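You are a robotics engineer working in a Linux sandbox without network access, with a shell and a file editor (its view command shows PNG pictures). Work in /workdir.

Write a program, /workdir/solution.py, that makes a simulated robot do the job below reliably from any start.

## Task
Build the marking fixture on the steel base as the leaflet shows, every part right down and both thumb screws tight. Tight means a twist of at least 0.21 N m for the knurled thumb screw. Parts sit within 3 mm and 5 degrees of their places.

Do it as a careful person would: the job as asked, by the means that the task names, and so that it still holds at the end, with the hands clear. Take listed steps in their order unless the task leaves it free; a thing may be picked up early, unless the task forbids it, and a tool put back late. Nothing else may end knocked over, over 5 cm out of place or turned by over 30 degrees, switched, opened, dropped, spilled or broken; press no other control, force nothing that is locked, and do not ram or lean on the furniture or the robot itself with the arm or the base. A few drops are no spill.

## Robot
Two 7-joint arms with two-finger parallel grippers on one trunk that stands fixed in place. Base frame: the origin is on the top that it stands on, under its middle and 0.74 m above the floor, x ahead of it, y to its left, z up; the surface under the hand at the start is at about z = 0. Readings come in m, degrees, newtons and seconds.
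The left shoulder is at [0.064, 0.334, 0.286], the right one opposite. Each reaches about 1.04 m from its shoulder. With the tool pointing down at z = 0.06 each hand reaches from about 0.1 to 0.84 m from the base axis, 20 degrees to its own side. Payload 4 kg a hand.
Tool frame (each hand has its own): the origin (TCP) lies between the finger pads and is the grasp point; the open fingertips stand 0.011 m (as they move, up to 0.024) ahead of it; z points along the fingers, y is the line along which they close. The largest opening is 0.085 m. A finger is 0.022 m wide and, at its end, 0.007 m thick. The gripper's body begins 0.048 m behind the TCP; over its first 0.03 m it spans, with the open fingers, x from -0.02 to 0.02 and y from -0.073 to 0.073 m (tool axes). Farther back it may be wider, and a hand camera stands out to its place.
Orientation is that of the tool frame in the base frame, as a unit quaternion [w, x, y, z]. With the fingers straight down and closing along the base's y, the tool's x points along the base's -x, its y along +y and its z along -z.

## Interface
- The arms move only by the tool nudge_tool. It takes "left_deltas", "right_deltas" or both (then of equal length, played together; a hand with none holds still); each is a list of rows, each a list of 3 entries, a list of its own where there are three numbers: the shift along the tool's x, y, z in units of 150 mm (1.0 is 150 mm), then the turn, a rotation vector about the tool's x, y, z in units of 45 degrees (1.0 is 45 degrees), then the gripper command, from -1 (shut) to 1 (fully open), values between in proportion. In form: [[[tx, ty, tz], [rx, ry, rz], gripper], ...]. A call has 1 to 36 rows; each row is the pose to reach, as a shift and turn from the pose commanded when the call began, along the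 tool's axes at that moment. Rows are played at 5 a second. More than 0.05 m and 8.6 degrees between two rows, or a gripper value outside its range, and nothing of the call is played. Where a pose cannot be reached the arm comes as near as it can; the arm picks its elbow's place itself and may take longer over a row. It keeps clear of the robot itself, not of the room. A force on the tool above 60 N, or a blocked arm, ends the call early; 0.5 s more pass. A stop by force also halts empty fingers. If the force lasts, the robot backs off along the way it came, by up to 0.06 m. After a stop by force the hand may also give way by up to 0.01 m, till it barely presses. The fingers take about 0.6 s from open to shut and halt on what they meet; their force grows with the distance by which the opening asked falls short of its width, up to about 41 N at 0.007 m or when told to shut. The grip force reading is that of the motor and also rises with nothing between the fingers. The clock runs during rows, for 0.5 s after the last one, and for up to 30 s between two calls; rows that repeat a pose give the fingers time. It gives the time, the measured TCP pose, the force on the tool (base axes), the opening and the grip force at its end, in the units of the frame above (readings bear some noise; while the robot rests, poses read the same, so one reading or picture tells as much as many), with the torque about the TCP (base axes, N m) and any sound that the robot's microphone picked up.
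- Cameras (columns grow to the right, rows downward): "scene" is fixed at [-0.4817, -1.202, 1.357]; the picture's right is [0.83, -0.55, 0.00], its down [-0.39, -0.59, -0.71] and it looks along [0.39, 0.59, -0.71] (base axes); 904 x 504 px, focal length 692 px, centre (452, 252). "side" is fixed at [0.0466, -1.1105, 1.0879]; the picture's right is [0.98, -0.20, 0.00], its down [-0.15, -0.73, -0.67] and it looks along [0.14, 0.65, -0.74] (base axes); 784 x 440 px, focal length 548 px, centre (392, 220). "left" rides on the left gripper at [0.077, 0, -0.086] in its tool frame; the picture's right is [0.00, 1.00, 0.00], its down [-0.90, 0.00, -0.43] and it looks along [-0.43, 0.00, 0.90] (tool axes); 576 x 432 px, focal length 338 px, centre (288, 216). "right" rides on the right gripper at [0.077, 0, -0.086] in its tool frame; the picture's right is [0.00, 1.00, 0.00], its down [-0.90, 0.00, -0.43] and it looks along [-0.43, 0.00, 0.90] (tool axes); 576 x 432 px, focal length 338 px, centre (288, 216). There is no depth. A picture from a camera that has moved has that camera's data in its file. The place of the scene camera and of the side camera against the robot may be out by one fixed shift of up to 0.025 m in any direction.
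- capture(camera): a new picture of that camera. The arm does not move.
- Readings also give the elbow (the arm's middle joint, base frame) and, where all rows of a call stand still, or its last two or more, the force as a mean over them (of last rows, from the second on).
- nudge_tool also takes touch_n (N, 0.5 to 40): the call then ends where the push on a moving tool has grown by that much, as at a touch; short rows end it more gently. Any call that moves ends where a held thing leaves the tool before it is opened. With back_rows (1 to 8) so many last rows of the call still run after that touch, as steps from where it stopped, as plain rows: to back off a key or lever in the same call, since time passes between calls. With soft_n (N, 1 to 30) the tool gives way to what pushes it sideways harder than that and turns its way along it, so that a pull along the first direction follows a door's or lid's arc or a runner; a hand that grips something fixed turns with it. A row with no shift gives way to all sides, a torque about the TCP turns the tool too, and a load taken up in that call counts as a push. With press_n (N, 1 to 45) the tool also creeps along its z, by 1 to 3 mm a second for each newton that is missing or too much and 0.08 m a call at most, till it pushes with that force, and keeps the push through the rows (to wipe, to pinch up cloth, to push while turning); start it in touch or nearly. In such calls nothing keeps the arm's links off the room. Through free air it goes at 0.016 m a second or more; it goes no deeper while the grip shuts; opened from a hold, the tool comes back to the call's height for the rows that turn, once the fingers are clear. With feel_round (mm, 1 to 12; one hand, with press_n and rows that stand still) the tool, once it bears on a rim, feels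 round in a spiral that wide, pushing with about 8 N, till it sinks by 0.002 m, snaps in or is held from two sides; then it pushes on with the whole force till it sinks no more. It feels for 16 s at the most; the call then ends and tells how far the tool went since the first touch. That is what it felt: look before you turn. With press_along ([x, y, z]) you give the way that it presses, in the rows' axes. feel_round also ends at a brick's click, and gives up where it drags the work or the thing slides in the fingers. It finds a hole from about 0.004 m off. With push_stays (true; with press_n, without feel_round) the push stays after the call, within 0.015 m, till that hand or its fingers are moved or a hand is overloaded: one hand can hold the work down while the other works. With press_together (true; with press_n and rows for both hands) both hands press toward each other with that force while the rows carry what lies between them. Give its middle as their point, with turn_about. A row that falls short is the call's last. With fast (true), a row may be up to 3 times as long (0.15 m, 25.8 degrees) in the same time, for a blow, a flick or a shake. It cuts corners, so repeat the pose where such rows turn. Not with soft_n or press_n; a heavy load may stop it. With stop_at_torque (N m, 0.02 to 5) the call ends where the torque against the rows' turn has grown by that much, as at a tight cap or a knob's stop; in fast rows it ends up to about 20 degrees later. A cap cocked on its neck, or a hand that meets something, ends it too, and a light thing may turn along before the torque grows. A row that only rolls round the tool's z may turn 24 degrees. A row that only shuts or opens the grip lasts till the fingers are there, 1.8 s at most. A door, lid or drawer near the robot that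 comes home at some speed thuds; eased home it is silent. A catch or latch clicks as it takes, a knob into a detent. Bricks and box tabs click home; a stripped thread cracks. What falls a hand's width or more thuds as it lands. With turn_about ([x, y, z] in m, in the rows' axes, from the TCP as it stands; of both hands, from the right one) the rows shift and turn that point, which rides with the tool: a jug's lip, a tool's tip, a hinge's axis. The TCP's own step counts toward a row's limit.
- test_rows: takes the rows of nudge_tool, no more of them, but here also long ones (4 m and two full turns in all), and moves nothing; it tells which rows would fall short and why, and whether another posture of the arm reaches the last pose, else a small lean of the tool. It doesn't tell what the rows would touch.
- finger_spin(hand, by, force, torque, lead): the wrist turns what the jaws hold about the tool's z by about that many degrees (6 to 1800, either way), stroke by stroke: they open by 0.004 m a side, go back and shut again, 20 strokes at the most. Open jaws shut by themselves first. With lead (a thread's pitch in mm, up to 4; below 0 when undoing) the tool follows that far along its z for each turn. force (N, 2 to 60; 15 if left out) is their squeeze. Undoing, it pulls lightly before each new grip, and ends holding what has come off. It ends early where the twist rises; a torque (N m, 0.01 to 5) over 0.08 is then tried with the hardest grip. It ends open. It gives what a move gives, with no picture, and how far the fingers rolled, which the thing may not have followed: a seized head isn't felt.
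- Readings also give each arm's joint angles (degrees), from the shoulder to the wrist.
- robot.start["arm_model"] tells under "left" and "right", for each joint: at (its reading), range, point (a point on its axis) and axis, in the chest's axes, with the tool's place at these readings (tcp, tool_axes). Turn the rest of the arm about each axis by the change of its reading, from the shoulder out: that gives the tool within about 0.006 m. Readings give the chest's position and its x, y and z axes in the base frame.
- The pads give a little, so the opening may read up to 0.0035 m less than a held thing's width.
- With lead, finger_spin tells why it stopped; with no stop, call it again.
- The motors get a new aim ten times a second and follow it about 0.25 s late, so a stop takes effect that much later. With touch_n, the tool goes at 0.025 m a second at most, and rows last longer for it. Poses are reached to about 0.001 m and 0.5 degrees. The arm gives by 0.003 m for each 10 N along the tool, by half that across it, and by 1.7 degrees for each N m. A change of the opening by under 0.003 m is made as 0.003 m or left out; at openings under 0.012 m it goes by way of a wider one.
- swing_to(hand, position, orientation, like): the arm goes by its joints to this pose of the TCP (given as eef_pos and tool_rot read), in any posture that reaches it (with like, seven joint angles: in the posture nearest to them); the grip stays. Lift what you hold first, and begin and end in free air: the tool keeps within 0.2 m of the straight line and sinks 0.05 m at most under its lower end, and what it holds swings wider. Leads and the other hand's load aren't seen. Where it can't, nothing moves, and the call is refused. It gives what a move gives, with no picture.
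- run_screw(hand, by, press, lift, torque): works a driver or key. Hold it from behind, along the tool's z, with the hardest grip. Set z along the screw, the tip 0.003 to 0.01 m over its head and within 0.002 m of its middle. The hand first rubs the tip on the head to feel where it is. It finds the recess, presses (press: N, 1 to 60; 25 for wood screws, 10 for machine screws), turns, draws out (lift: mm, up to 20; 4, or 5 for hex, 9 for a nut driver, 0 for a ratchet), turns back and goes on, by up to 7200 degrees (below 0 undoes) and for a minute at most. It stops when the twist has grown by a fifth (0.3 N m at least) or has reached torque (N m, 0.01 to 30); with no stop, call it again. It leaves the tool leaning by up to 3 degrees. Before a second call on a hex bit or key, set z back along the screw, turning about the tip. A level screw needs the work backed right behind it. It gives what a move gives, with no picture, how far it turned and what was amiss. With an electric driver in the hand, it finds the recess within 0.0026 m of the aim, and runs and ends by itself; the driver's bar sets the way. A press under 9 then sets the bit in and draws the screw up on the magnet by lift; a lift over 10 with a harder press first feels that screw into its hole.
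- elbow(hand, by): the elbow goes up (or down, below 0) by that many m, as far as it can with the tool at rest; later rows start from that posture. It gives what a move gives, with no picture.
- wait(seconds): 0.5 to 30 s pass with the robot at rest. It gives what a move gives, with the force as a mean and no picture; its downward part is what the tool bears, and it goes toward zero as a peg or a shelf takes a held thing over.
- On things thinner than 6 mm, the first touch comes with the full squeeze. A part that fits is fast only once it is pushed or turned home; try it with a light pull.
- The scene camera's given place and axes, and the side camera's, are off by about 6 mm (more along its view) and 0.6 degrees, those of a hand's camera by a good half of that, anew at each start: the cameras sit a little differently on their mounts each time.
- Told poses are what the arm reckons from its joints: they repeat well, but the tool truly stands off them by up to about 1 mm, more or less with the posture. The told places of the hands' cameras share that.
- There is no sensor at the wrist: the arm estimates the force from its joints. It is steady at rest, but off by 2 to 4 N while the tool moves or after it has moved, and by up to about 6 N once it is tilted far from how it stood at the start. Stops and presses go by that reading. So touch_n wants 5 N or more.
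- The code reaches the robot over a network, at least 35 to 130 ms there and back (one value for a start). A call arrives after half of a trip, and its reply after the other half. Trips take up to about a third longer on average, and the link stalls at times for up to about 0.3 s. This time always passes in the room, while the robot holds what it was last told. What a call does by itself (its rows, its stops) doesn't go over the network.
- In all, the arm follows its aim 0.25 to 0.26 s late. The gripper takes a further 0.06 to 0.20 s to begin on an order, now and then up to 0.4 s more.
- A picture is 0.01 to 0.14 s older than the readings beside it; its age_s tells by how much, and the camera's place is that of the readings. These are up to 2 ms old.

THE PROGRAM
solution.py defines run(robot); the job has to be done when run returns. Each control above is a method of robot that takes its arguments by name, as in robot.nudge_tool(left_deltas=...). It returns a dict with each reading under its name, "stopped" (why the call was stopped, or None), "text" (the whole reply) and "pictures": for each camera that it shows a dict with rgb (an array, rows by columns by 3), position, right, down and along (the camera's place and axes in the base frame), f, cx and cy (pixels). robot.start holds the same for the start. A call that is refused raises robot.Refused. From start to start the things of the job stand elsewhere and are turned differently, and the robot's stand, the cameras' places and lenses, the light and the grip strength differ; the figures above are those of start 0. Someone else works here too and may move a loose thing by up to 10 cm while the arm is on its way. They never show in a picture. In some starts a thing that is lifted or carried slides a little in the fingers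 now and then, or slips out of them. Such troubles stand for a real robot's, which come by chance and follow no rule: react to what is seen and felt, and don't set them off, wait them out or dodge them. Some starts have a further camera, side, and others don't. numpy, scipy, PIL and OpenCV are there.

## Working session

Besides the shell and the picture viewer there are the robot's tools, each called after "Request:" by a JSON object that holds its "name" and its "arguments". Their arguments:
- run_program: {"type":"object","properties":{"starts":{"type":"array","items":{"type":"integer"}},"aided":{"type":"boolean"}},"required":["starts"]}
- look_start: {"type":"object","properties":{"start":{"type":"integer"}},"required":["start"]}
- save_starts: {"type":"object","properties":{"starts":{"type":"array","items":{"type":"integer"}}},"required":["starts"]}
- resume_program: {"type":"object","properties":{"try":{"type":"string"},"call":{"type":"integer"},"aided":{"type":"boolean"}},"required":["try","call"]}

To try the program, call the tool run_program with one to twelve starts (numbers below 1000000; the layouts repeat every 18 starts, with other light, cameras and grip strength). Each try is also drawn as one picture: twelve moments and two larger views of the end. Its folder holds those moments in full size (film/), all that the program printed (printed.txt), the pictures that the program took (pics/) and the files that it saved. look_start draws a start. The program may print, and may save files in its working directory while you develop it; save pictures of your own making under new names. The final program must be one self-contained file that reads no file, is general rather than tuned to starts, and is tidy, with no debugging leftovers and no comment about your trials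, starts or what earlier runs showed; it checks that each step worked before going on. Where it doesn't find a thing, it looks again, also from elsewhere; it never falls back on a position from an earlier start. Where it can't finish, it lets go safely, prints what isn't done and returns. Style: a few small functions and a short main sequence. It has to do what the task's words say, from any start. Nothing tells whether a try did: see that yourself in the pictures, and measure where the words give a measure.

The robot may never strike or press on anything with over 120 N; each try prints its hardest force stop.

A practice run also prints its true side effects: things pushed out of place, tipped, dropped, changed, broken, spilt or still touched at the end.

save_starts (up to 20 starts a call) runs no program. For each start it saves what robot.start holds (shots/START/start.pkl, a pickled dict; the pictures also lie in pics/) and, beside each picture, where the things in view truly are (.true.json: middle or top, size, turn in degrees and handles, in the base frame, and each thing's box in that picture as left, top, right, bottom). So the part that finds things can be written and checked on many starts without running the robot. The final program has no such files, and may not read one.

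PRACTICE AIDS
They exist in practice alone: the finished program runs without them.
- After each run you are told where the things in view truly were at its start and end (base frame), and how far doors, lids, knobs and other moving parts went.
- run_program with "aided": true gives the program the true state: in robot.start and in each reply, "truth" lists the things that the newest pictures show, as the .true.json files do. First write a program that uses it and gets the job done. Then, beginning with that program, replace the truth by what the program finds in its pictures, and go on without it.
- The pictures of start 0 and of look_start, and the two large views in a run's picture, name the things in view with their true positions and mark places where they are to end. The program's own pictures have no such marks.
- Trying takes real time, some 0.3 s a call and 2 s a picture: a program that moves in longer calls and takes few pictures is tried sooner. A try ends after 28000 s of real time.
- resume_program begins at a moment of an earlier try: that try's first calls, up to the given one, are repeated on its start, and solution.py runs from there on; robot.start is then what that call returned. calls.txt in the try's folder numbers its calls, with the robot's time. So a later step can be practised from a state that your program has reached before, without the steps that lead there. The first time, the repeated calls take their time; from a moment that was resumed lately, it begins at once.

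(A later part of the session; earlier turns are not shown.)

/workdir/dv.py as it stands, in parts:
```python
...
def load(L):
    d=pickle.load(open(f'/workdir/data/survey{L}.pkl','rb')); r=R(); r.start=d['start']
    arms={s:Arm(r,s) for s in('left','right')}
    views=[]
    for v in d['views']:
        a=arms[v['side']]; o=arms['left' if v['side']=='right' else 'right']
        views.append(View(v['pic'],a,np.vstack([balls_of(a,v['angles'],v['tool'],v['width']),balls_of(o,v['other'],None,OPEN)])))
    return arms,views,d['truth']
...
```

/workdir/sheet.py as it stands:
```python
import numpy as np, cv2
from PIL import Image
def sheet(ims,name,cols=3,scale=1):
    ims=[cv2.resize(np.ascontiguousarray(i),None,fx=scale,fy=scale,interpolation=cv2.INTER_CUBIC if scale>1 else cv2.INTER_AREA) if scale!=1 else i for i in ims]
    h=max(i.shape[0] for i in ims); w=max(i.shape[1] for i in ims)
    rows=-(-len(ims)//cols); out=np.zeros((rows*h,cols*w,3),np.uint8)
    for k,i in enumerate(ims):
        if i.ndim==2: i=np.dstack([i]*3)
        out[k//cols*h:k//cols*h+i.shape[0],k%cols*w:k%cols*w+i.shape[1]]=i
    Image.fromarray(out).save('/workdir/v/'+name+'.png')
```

View /workdir/start0/pics/000_scene.png

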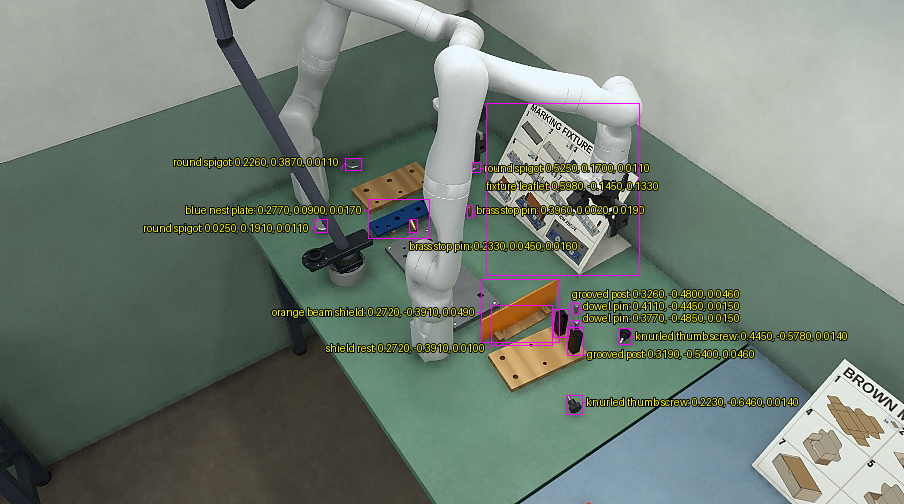

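```bash
cd /workdir && python - <<'E'
import pickle
for L in range(18):
    d=pickle.load(open(f'data/survey{L}.pkl','rb'))
    seen=set(); s=f'L{L}: '
    for t in sorted(d['truth'],key=lambda t:t['name']):
        k=(t['name'],tuple(round(c,2) for c in t['centre']))
        if k in seen: continue
        seen.add(k)
        n=t['name'].replace('knurled thumb ','').replace('round ','').replace(' stop pin','').replace('grooved ','').replace('orange beam ','').replace('blue nest ','').replace(' pin','').replace('fixture ','')
        s+=f"{n}({t['centre'][0]*1000:.0f},{t['centre'][1]*1000:.0f},{t['centre'][2]*1000:.0f};{t.get('yaw')}/{t.get('tilt')}) "
    print(s)
print(d['truth'][0])
E
```

```text
L0: plate(277,90,17;0.0/0) brass(233,45,16;46.0/47) brass(396,2,19;-173.0/0) brass(57,67,19;24.0/0) dowel(377,-485,15;65.0/0) dowel(411,-445,15;156.0/0) leaflet(598,-145,133;-90.0/0) post(326,-480,46;-97.0/0) post(319,-540,46;83.0/0) screw(445,-578,14;-154.0/90) screw(223,-646,14;79.0/90) shield(272,-391,49;-90.0/0) plate rest(277,90,6;-90.0/0) spigot(525,170,11;135.0/0) spigot(25,191,11;48.0/0) spigot(226,387,11;27.0/0) screw block(243,-501,8;-97.0/0) shield rest(272,-391,10;-90.0/0) spigot block(277,227,8;-90.0/0) 
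L1: plate(387,286,17;-7.0/0) brass(424,116,19;39.0/0) brass(461,80,19;128.0/0) brass(430,359,19;-79.0/0) dowel(371,3,15;-62.0/0) dowel(212,-336,15;106.0/0) leaflet(624,-20,133;-83.0/0) post(457,-280,46;-90.0/0) post(457,-340,46;90.0/0) screw(534,-357,14;-155.0/90) screw(281,-440,14;145.0/90) shield(291,-186,49;-88.0/0) plate rest(387,286,6;-97.0/0) spigot(647,350,11;-97.0/0) spigot(345,566,11;-120.0/0) spigot(192,410,11;-142.0/0) screw block(377,-310,8;-90.0/0) shield rest(291,-186,10;-88.0/0) spigot block(377,427,8;-90.0/0) 
L2: plate(355,194,17;1.0/0) brass(565,336,19;-91.0/0) brass(491,133,19;-96.0/0) brass(97,81,19;-141.0/0) dowel(158,-426,15;-147.0/0) dowel(564,-376,15;50.0/0) leaflet(620,-118,133;-83.0/0) post(447,-380,46;-88.0/0) post(450,-439,46;92.0/0) screw(244,-420,14;66.0/90) screw(264,-538,14;107.0/90) shield(359,-288,49;-79.0/0) plate rest(355,194,6;-89.0/0) spigot(433,485,11;-94.0/0) spigot(105,179,11;86.0/0) spigot(192,440,11;61.0/0) screw block(369,-413,8;-88.0/0) shield rest(359,-288,10;-79.0/0) spigot block(377,328,8;-90.0/0) 
L3: plate(379,252,17;1.0/0) brass(410,82,19;-139.0/0) brass(120,160,19;-77.0/0) brass(92,410,19;145.0/0) dowel(423,-116,15;51.0/0) dowel(417,-197,15;-95.0/0) leaflet(622,-81,133;-93.0/0) post(393,-375,46;-95.0/0) post(388,-435,46;85.0/0) screw(313,-368,24;-95.0/0) screw(475,-356,14;68.0/90) shield(283,-234,49;-108.0/0) plate rest(379,252,6;-89.0/0) spigot(183,477,11;-123.0/0) spigot(573,361,11;173.0/0) spigot(309,513,11;-95.0/0) screw block(310,-398,8;-95.0/0) shield rest(283,-234,10;-108.0/0) spigot block(377,377,8;-90.0/0) 
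L4: plate(376,185,17;1.0/0) brass(290,460,19;88.0/0) brass(444,-146,19;46.0/0) brass(307,406,19;168.0/0) dowel(554,-177,15;77.0/0) dowel(214,-415,15;57.0/0) post(461,-376,46;-96.0/0) post(456,-436,46;84.0/0) screw(382,-368,24;-96.0/0) screw(402,-522,14;3.0/90) shield(416,-274,49;-84.0/0) plate rest(376,185,6;-89.0/0) spigot(551,375,11;-74.0/0) spigot(617,236,11;90.0/0) spigot(551,-54,11;32.0/0) screw block(379,-398,8;-96.0/0) shield rest(416,-274,10;-84.0/0) spigot block(377,327,8;-90.0/0) 
L5: plate(382,222,17;-1.0/0) brass(445,127,19;104.0/0) brass(338,287,19;-79.0/0) brass(481,130,19;69.0/0) dowel(536,-257,15;16.0/0) dowel(151,-286,15;-106.0/0) leaflet(654,-19,133;-91.0/0) post(457,-330,46;-90.0/0) post(457,-390,46;90.0/0) screw(598,-343,14;64.0/90) screw(337,-503,14;91.0/90) shield(362,-216,49;-72.0/0) plate rest(382,222,6;-91.0/0) spigot(120,225,11;28.0/0) spigot(577,298,11;-90.0/0) spigot(173,359,11;139.0/0) screw block(377,-360,8;-90.0/0) shield rest(362,-216,10;-72.0/0) spigot block(377,377,8;-90.0/0) 
L6: plate(291,200,17;-4.0/0) brass(534,79,19;-143.0/0) brass(447,453,19;107.0/0) brass(449,-41,19;-151.0/0) dowel(171,-176,15;-167.0/0) dowel(242,-356,15;-89.0/0) leaflet(636,-164,133;-87.0/0) post(457,-380,46;-90.0/0) post(457,-440,46;90.0/0) screw(401,-349,18;89.0/104) screw(555,-477,14;85.0/90) shield(382,-279,49;-91.0/0) plate rest(291,200,6;-94.0/0) spigot(175,373,11;52.0/0) spigot(517,380,17;-115.0/0) spigot(261,368,11;-60.0/0) screw block(377,-410,8;-90.0/0) shield rest(382,-279,10;-91.0/0) spigot block(437,355,8;-90.0/0) 
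L7: plate(405,70,17;-2.0/0) brass(106,10,19;178.0/0) brass(431,136,19;-65.0/0) brass(403,-47,19;-115.0/0) dowel(454,-402,15;-147.0/0) dowel(396,-610,15;-48.0/0) leaflet(642,-228,133;-96.0/0) post(385,-464,46;-85.0/0) post(390,-524,46;95.0/0) screw(473,-538,14;50.0/90) screw(568,-521,14;20.0/90) shield(303,-384,49;-96.0/0) plate rest(405,70,6;-92.0/0) spigot(92,216,11;136.0/0) spigot(462,-102,11;-134.0/0) spigot(322,350,11;-20.0/0) screw block(307,-501,8;-85.0/0) shield rest(303,-384,10;-96.0/0) spigot block(377,227,8;-90.0/0) 
L8: plate(406,279,17;-3.0/0) brass(224,528,19;-3.0/0) brass(287,350,19;168.0/0) brass(516,75,19;106.0/0) dowel(497,-380,15;180.0/0) dowel(435,-425,15;-118.0/0) post(441,-276,46;-89.0/0) post(442,-336,46;91.0/0) screw(213,-304,14;-177.0/90) screw(378,-432,14;157.0/90) shield(369,-181,49;-74.0/0) plate rest(406,279,6;-93.0/0) spigot(323,555,11;-17.0/0) spigot(164,395,11;-156.0/0) spigot(575,402,11;85.0/0) screw block(361,-307,8;-89.0/0) shield rest(369,-181,10;-74.0/0) spigot block(377,427,8;-90.0/0) 
L9: plate(430,192,17;7.0/0) brass(380,463,19;-57.0/0) brass(520,291,19;-151.0/0) brass(649,314,19;-14.0/0) dowel(574,-350,15;94.0/0) dowel(467,-66,15;164.0/0) leaflet(643,-103,133;-93.0/0) post(434,-417,46;-100.0/0) post(424,-476,46;80.0/0) screw(356,-403,24;-100.0/0) screw(319,-491,18;-78.0/102) shield(293,-281,49;-90.0/0) spigot(176,276,11;-65.0/0) spigot(268,437,11;-178.0/0) spigot(521,453,11;-65.0/0) screw block(350,-432,8;-100.0/0) shield rest(293,-281,10;-90.0/0) spigot block(377,327,8;-90.0/0) 
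L10: plate(360,195,17;0.0/0) brass(376,110,19;155.0/0) brass(462,-70,19;-73.0/0) brass(488,-35,19;-69.0/0) dowel(273,-348,15;-20.0/0) dowel(183,-191,15;7.0/0) post(377,-415,46;-75.0/0) post(392,-473,46;105.0/0) screw(557,-358,14;-101.0/90) screw(487,-431,14;132.0/90) shield(382,-267,49;-79.0/0) plate rest(360,195,6;-90.0/0) spigot(366,399,13;163.0/29) spigot(91,227,11;127.0/0) spigot(519,85,11;-19.0/0) screw block(307,-464,8;-75.0/0) shield rest(382,-267,10;-79.0/0) spigot block(377,327,8;-90.0/0) 
L11: plate(338,167,17;2.0/0) brass(102,260,19;-59.0/0) brass(362,349,19;167.0/0) brass(350,407,19;-114.0/0) dowel(142,-341,15;-116.0/0) dowel(431,-251,15;126.0/0) leaflet(618,-157,133;-92.0/0) post(404,-479,46;-109.0/0) post(384,-536,46;71.0/0) screw(471,-336,14;167.0/90) screw(486,-469,14;170.0/90) shield(301,-333,49;-92.0/0) plate rest(338,167,6;-88.0/0) spigot(40,199,11;-144.0/0) spigot(561,252,11;-158.0/0) spigot(375,30,11;-168.0/0) screw block(318,-481,8;-109.0/0) shield rest(301,-333,10;-92.0/0) spigot block(327,277,8;-90.0/0) 
L12: plate(401,192,17;2.0/0) brass(134,76,19;-71.0/0) brass(578,350,19;-51.0/0) brass(460,39,19;47.0/0) dowel(442,-209,15;1.0/0) dowel(158,-123,15;-83.0/0) leaflet(631,-104,133;-94.0/0) post(352,-394,46;-84.0/0) post(359,-454,46;96.0/0) screw(478,-428,14;99.0/90) screw(545,-449,14;150.0/90) shield(265,-286,49;-80.0/0) plate rest(401,192,6;-88.0/0) spigot(312,392,12;147.0/18) spigot(164,384,11;-47.0/0) spigot(395,474,11;-159.0/0) screw block(276,-433,8;-84.0/0) shield rest(265,-286,10;-80.0/0) spigot block(379,317,8;-91.0/0) 
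L13: plate(353,345,17;0.0/0) brass(363,215,19;-37.0/0) brass(340,402,19;33.0/0) brass(486,224,19;156.0/0) dowel(401,-370,15;56.0/0) dowel(207,-361,15;142.0/0) leaflet(632,51,133;-86.0/0) post(473,-231,46;-95.0/0) post(468,-291,46;85.0/0) screw(73,-172,14;-68.0/90) screw(235,-300,14;121.0/90) shield(355,-134,49;-83.0/0) plate rest(353,345,6;-90.0/0) spigot(112,515,11;31.0/0) spigot(558,447,11;-160.0/0) spigot(427,182,11;154.0/0) screw block(391,-254,8;-95.0/0) shield rest(355,-134,10;-83.0/0) spigot block(327,477,8;-90.0/0) 
L14: plate(403,308,17;0.0/0) brass(235,359,6;117.0/90) brass(547,502,19;-123.0/0) brass(642,319,19;-46.0/0) dowel(410,-394,15;-39.0/0) dowel(176,-167,15;-128.0/0) leaflet(680,-25,133;-90.0/0) post(455,-274,46;-90.0/0) post(455,-334,46;90.0/0) screw(570,-351,14;52.0/90) screw(283,-420,14;30.0/90) shield(339,-193,49;-88.0/0) plate rest(403,308,6;-90.0/0) spigot(460,137,11;93.0/0) spigot(188,490,11;-109.0/0) spigot(384,226,11;-114.0/0) screw block(375,-303,8;-90.0/0) shield rest(339,-193,10;-88.0/0) spigot block(377,428,8;-90.0/0) 
L15: plate(311,349,17;2.0/0) brass(464,286,19;173.0/0) brass(502,247,19;94.0/0) brass(535,491,19;-44.0/0) dowel(546,-197,15;121.0/0) dowel(399,42,15;91.0/0) leaflet(630,48,133;-90.0/0) post(393,-221,46;-80.0/0) post(403,-280,46;100.0/0) screw(314,-235,24;-80.0/0) screw(449,-393,14;57.0/90) shield(338,-140,49;-92.0/0) plate rest(311,349,6;-88.0/0) spigot(219,598,11;33.0/0) spigot(350,618,11;10.0/0) spigot(399,155,11;-138.0/0) screw block(319,-264,8;-80.0/0) shield rest(338,-140,10;-92.0/0) spigot block(327,477,8;-90.0/0) 
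L16: plate(273,255,17;-3.0/0) brass(248,504,19;7.0/0) brass(390,189,19;-148.0/0) brass(420,463,19;144.0/0) dowel(59,-243,15;167.0/0) dowel(397,-447,15;-18.0/0) leaflet(595,38,133;-88.0/0) post(410,-333,46;-93.0/0) post(407,-393,46;87.0/0) screw(511,-400,14;-180.0/90) screw(478,-482,14;-30.0/90) shield(267,-226,49;-91.0/0) plate rest(273,255,6;-93.0/0) spigot(182,474,11;-137.0/0) spigot(465,524,11;39.0/0) spigot(399,52,11;-172.0/0) screw block(329,-359,8;-93.0/0) shield rest(267,-226,10;-91.0/0) spigot block(327,377,8;-90.0/0) 
L17: plate(398,297,17;5.0/0) brass(391,203,19;75.0/0) brass(300,514,19;12.0/0) brass(511,448,19;-126.0/0) dowel(218,-369,15;79.0/0) dowel(125,-181,15;51.0/0) leaflet(603,-37,133;-87.0/0) post(413,-281,46;-57.0/0) post(446,-331,46;123.0/0) screw(346,-325,24;-57.0/0) screw(373,-421,17;-43.0/99) shield(341,-182,49;-90.0/0) plate rest(398,297,6;-85.0/0) spigot(207,538,11;134.0/0) spigot(590,485,11;157.0/0) spigot(180,305,11;38.0/0) screw block(363,-350,8;-57.0/0) shield rest(341,-182,10;-90.0/0) spigot block(377,427,8;-90.0/0) 
{'name': 'blue nest plate', 'centre': [0.398, 0.297, 0.017], 'size': [0.3, 0.058, 0.01], 'yaw': 5.0, 'tilt': 0, 'foot_top_z': [0.012, 0.022]}
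```

```bash
cd /workdir && cat > /tmp/s.py <<'E'
import sys; sys.path.insert(0,'/workdir')
from dv import *
arms,views,truth=load(3)
sheet([v.rgb.astype('u1') for v in views[:8]]+[views[11].rgb.astype('u1')],'s3',3)
E
OMP_NUM_THREADS=1 python /tmp/s.py
```

```text
(no output)
```

View /workdir/v/s3.png

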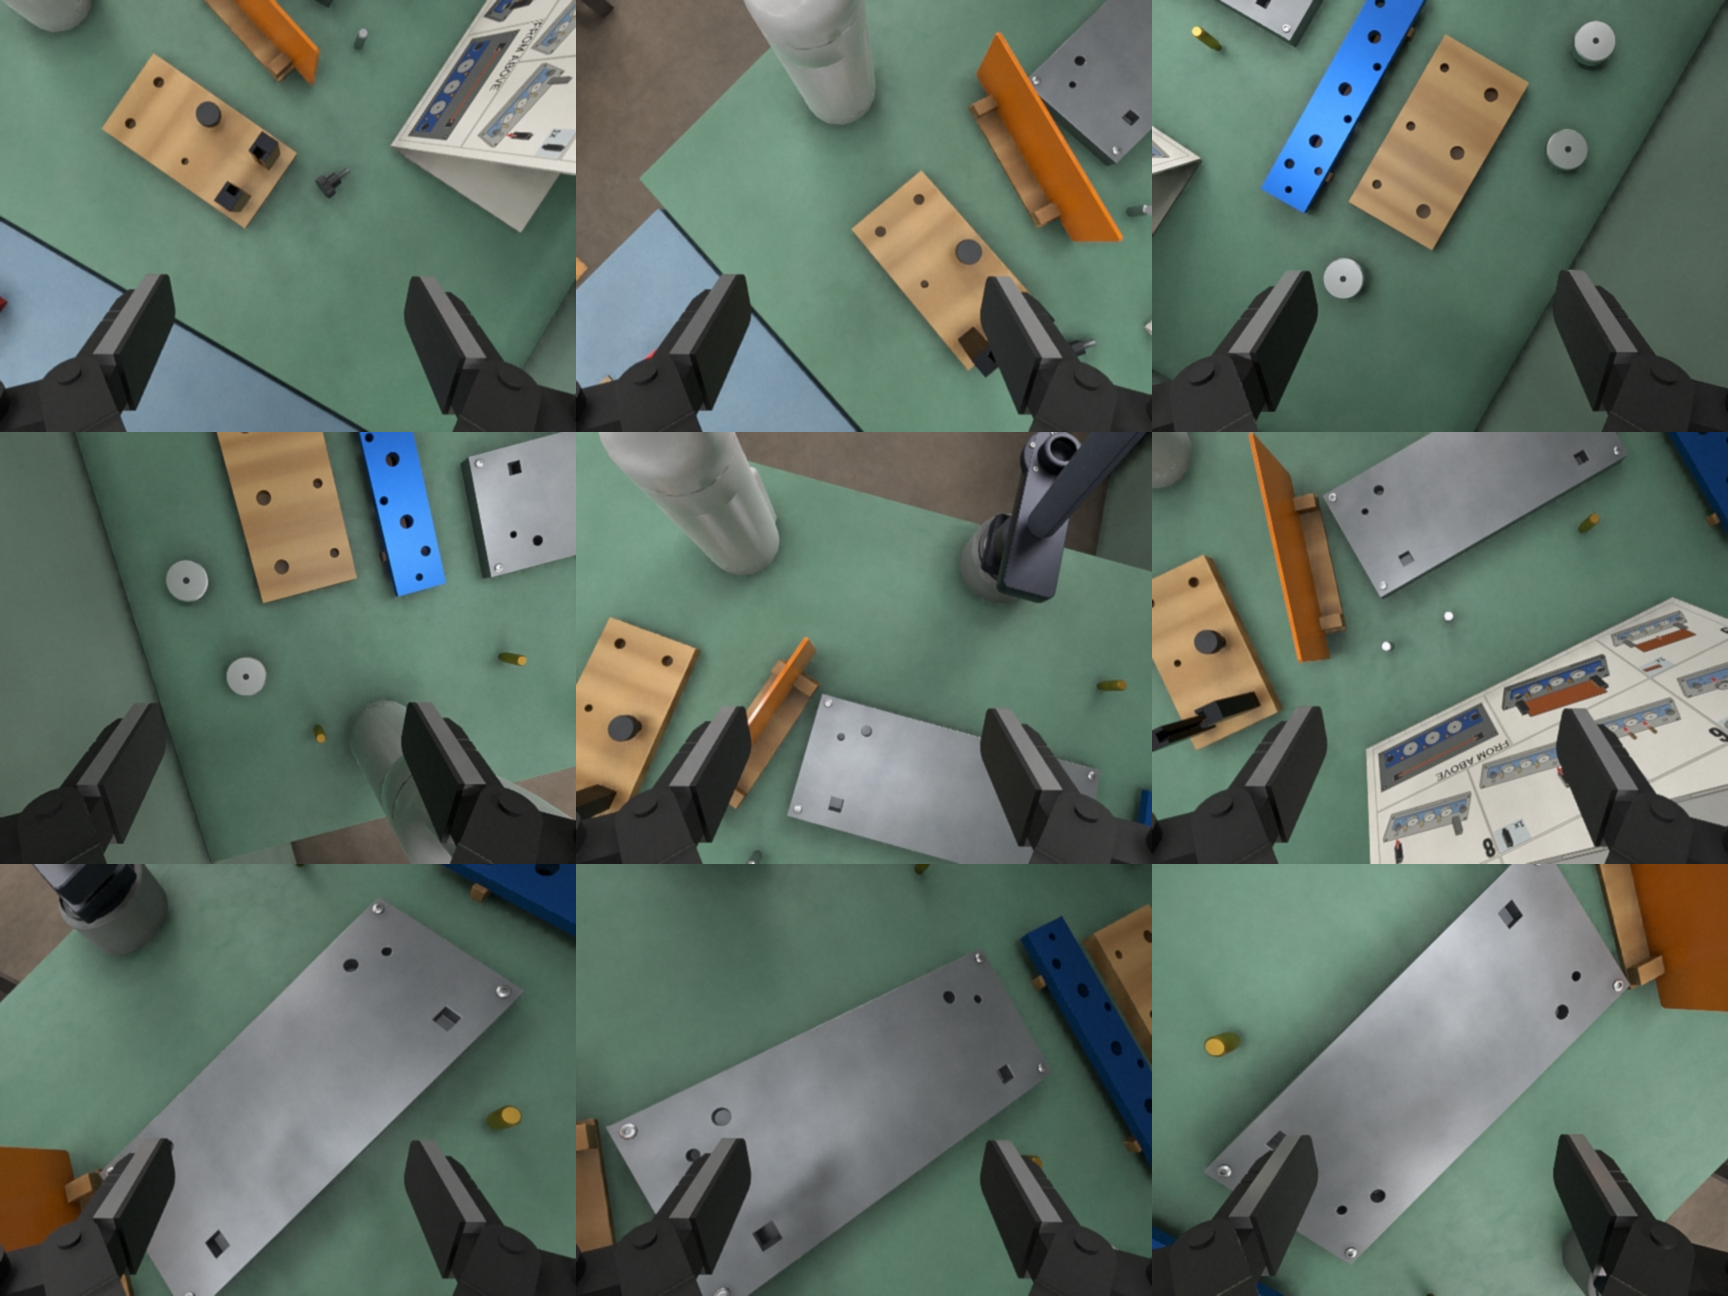

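```bash
cd /workdir && python - <<'E'
import pickle,numpy as np
np.set_printoptions(precision=3,suppress=True)
for L in range(18):
    s=pickle.load(open(f'data/survey{L}.pkl','rb'))['start']
    print(L,np.array(s['left_eef_pos']),np.array(s['right_eef_pos']),np.array(s['left_joint angles']).round(),np.array(s['right_joint angles']).round())
print(s['arm_model']['left']['range'])
E
cat runs/015_start5/printed.txt | head -30; cat runs/016_start5/printed.txt | head -30; cat runs/016_start5/calls.txt | head -40
```

```text
0 [ 0.376 -0.005  0.25 ] [ 0.427 -0.444  0.308] [ 44.  24.  -4.  87.   2.  69. 132.] [  22.   14.   50.   95.  -11.   76. -150.]
1 [0.413 0.202 0.337] [ 0.43  -0.164  0.261] [ -4.  11. -30.  90.   6.  80. 155.] [ -8.  21. -44.  96.  16.  69. 140.]
2 [0.485 0.244 0.253] [ 0.441 -0.13   0.273] [-11.  23. -32.  92.  13.  69. 156.] [  1.  23. -38.  90.  14.  73. 139.]
3 [0.521 0.285 0.281] [ 0.435 -0.147  0.304] [-29.  34. -59.  82.  29.  81. 150.] [ -2.  20. -39.  88.  12.  77. 142.]
4 [0.431 0.159 0.255] [ 0.494 -0.227  0.309] [ -3.  21. -38.  96.  14.  68. 142.] [-25.  33. -67.  81.  30.  85. 140.]
5 [0.489 0.238 0.248] [ 0.416 -0.193  0.326] [-12.  25. -36.  91.  15.  69. 154.] [-17.  16. -49.  90.  12.  79. 146.]
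6 [0.444 0.122 0.274] [ 0.492 -0.23   0.258] [  1.  24. -40.  88.  16.  73. 137.] [-22.  31. -55.  89.  26.  74. 144.]
7 [ 0.376 -0.021  0.274] [ 0.469 -0.567  0.293] [ 46.  24.  -4.  82.   2.  74. 131.] [ -10.   25.   32.   80.  -13.   78. -138.]
8 [0.453 0.302 0.24 ] [ 0.455 -0.067  0.293] [-44.  35. -75. 100.  35.  74. 140.] [ 20.  25. -21.  79.   9.  78. 139.]
9 [0.487 0.361 0.308] [ 0.368 -0.079  0.326] [  40.   26.   68.   88.  -24.   82. -151.] [ 26.  13. -16.  88.   4.  79. 137.]
10 [0.437 0.143 0.29 ] [ 0.537 -0.302  0.242] [  4.  19. -31.  89.  10.  74. 144.] [-32.  42. -66.  84.  38.  79. 145.]
11 [0.452 0.087 0.321] [ 0.465 -0.282  0.349] [ 18.  22. -20.  77.   8.  82. 142.] [-40.  35. -85.  82.  35.  94. 139.]
12 [0.471 0.272 0.281] [ 0.443 -0.123  0.326] [-12.  18. -27.  92.   9.  72. 164.] [  2.  22. -39.  81.  14.  82. 139.]
13 [0.455 0.297 0.335] [ 0.445 -0.113  0.308] [-41.  24. -68.  86.  23.  85. 152.] [  8.  22. -32.  83.  11.  79. 140.]
14 [0.455 0.297 0.304] [ 0.373 -0.051  0.296] [-42.  27. -71.  91.  26.  80. 149.] [ 33.  17. -11.  89.   3.  74. 135.]
15 [0.45  0.436 0.241] [ 0.375 -0.021  0.294] [  12.   19.   37.  100.  -12.   65. -152.] [ 42.  19.  -3.  86.   1.  75. 135.]
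16 [0.495 0.223 0.268] [ 0.427 -0.171  0.309] [-19.  29. -51.  86.  23.  75. 145.] [-10.  18. -46.  90.  13.  77. 143.]
17 [0.418 0.348 0.323] [ 0.373 -0.049  0.297] [115. -35.  80.  98.  35.  89. 143.] [ 34.  17. -11.  89.   3.  75. 135.]
[[-175.0, 175.0], [-126.0, 126.0], [-175.0, 175.0], [2.0, 145.0], [-175.0, 175.0], [-117.0, 117.0], [-175.0, 175.0]]
spin 0.3 351.6 fingers rolled: 0.0 | strokes: 0 | stopped: the jaws are shut, and hold nothing
spin 0.4 353.7 fingers rolled: 0.0 | strokes: 0 | stopped: the jaws are shut, and hold nothing
spin 0.5 355.8 fingers rolled: 0.0 | strokes: 0 | stopped: the jaws are shut, and hold nothing
spin 0.7 357.9 fingers rolled: 0.0 | strokes: 0 | stopped: the jaws are shut, and hold nothing
spin 1.0 360.0 fingers rolled: 0.0 | strokes: 0 | stopped: the jaws are shut, and hold nothing
undo 0.07 undo -0.03 undo -0.04 undo -0.04 grooved post hover fit 0.74 [-1.4 -1.6 -0. ]
 reached [ 0.6  0.5 -0.3] None
 shut 0.02 25.9
 held fit 0.75 [ 1.5  0.  -0.7] [-0.  -1.1  0. ]
 feel (0, 0) [ -1.2  -1.4 -14.8] [ 0.6 -0.8 -0. ] t 395.9 right joints allow a turn about the tool's z of: [70.0, -360.0] | the right tool went since the first touch: [-0.0026, -0.0001, -0.0146] | stopped in row 3 (right hand): it sank and bears again, or is held from two sides; the commanded pose is now the measured one
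 truth [([0.337, 0.115, 0.046], 0, -90.0)]
grooved post hover fit 0.82 [-1.7  0.3 -0. ]
 reached [ 0.6 -0.   0.1] None
 shut 0.02 26.0
 held fit 0.73 [-0.1  0.1 -0.1] [-0.1 -0.1 -0.1]
 feel (0, 0) [ -0.9   1.6 -17.1] [-0.3 -0.8 -0.2] t 425.8 right joints allow a turn about the tool's z of: [120.0, -360.0] | the right tool went since the first touch: [-0.0018, -0.0006, -0.015] | stopped in row 3 (right hand): it sank and bears again, or is held from two sides; the commanded pose is now the measured one
 truth [([0.337, -0.125, 0.046], 0, 90.0)]
beam shield hover fit 0.76 [ 3. -0. -0.]
 reached [0.  0.2 0. ] None
 shut 0.004 22.3
 held fit 0.54 [ 0.  -0.2  0. ] [-0.2 -0.1  0. ]
 feel (0, 0) [ -1.    3.9 -61. ] [-0.5  0.2  0.7] t 473.7 right joints allow a turn about the tool's z of: [280.0, -190.0] | the right tool went since the first touch: [-0.0016, 0.0015, -0.0008]
[ -0.4   3.9 -61. ] right joints allow a turn about the tool's z of: [280.0, -190.0]
 truth [([0.337, -0.005, 0.073], 0, 0.0)]
spin 0.3 363.1 fingers rolled: 36.0 | strokes: 2 | stopped: the twist at the wrist rose to the torque asked for
spin 0.4 386.9 fingers rolled: 90.0 | strokes: 3
spin 0.5 403.0 fingers rolled: 90.0 | strokes: 2
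spin 0.7 416.8 fingers rolled: 90.0 | strokes: 2
spin 1.0 437.6 fingers rolled: 90.0 | strokes: 2
undo -0.17 undo -0.3 undo -0.26 undo -0.37 undo -0.42 undo -0.33 spigot hover fit 0.78 [ 1.1 -3.7 -0. ]
 reached [-0.6  0.5  0. ] None
 shut 0.0484 26.2
 held fit 0.92 [-0.3 -0.4 -1. ] [-0.3  0.4  0. ]
 feel (0, 2) [-0.2 -0.4 -9.2] [ 0.8 -0.5 -0.3] t 484.9 left joints allow a turn about the tool's z of: [240.0, -240.0] | the left tool went since the first touch: [-0.0006, -0.0025, -0.01] | stopped in row 3 (left hand): it sank and bears again, or is held from two sides; the commanded pose is now the measured one
 truth [([0.264, -0.006, 0.023], 0, -90.0), ([0.264, -0.006, 0.029], 0, -150.0)]
brass pin hover fit 0.57 [ 0.2 -0.9 -0. ]
 reached [0.1 0.3 0.4] None
 shut 0.0132 25.7
 held fit 0.57 [-0.3 -0.4 -0.1] [-0.2  1.4 -0. ]
 feel (2, 0) [ -0.3  -0.1 -10.4] [ 0.5 -0.7 -0.4] t 511.2 left joints allow a turn about the tool's z of: [230.0, -240.0] | the left tool went since the first touch: [-0.0034, 0.0003, -0.011] | stopped in row 3 (left hand): it sank and bears again, or is held from two sides; the commanded pose is now the measured one
 truth [([0.284, -0.035, 0.037], 0, 10.0)]
1 1.9 s swing_to
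2 3.7 s nudge_tool
3 5.9 s swing_to
4 7.0 s wait
5 7.0 s capture
6 8.0 s nudge_tool
7 9.8 s nudge_tool
8 10.9 s nudge_tool
9 12.3 s nudge_tool
10 13.4 s wait
11 13.4 s capture
12 16.9 s swing_to
13 18.2 s nudge_tool
14 19.3 s wait
15 19.3 s capture
16 20.2 s nudge_tool
17 22.0 s nudge_tool
18 23.6 s nudge_tool
19 24.3 s nudge_tool
20 26.1 s nudge_tool
21 27.7 s nudge_tool
22 28.5 s nudge_tool
23 29.7 s nudge_tool
24 30.7 s nudge_tool
25 31.4 s nudge_tool
26 32.8 s nudge_tool
27 33.8 s nudge_tool
28 34.6 s nudge_tool
29 35.8 s nudge_tool
30 36.8 s nudge_tool
31 37.6 s nudge_tool
32 39.4 s nudge_tool
33 41.0 s nudge_tool
34 41.8 s nudge_tool
35 43.0 s nudge_tool
36 44.0 s nudge_tool
37 44.8 s nudge_tool
38 46.0 s nudge_tool
39 47.0 s nudge_tool
40 47.8 s nudge_tool
```

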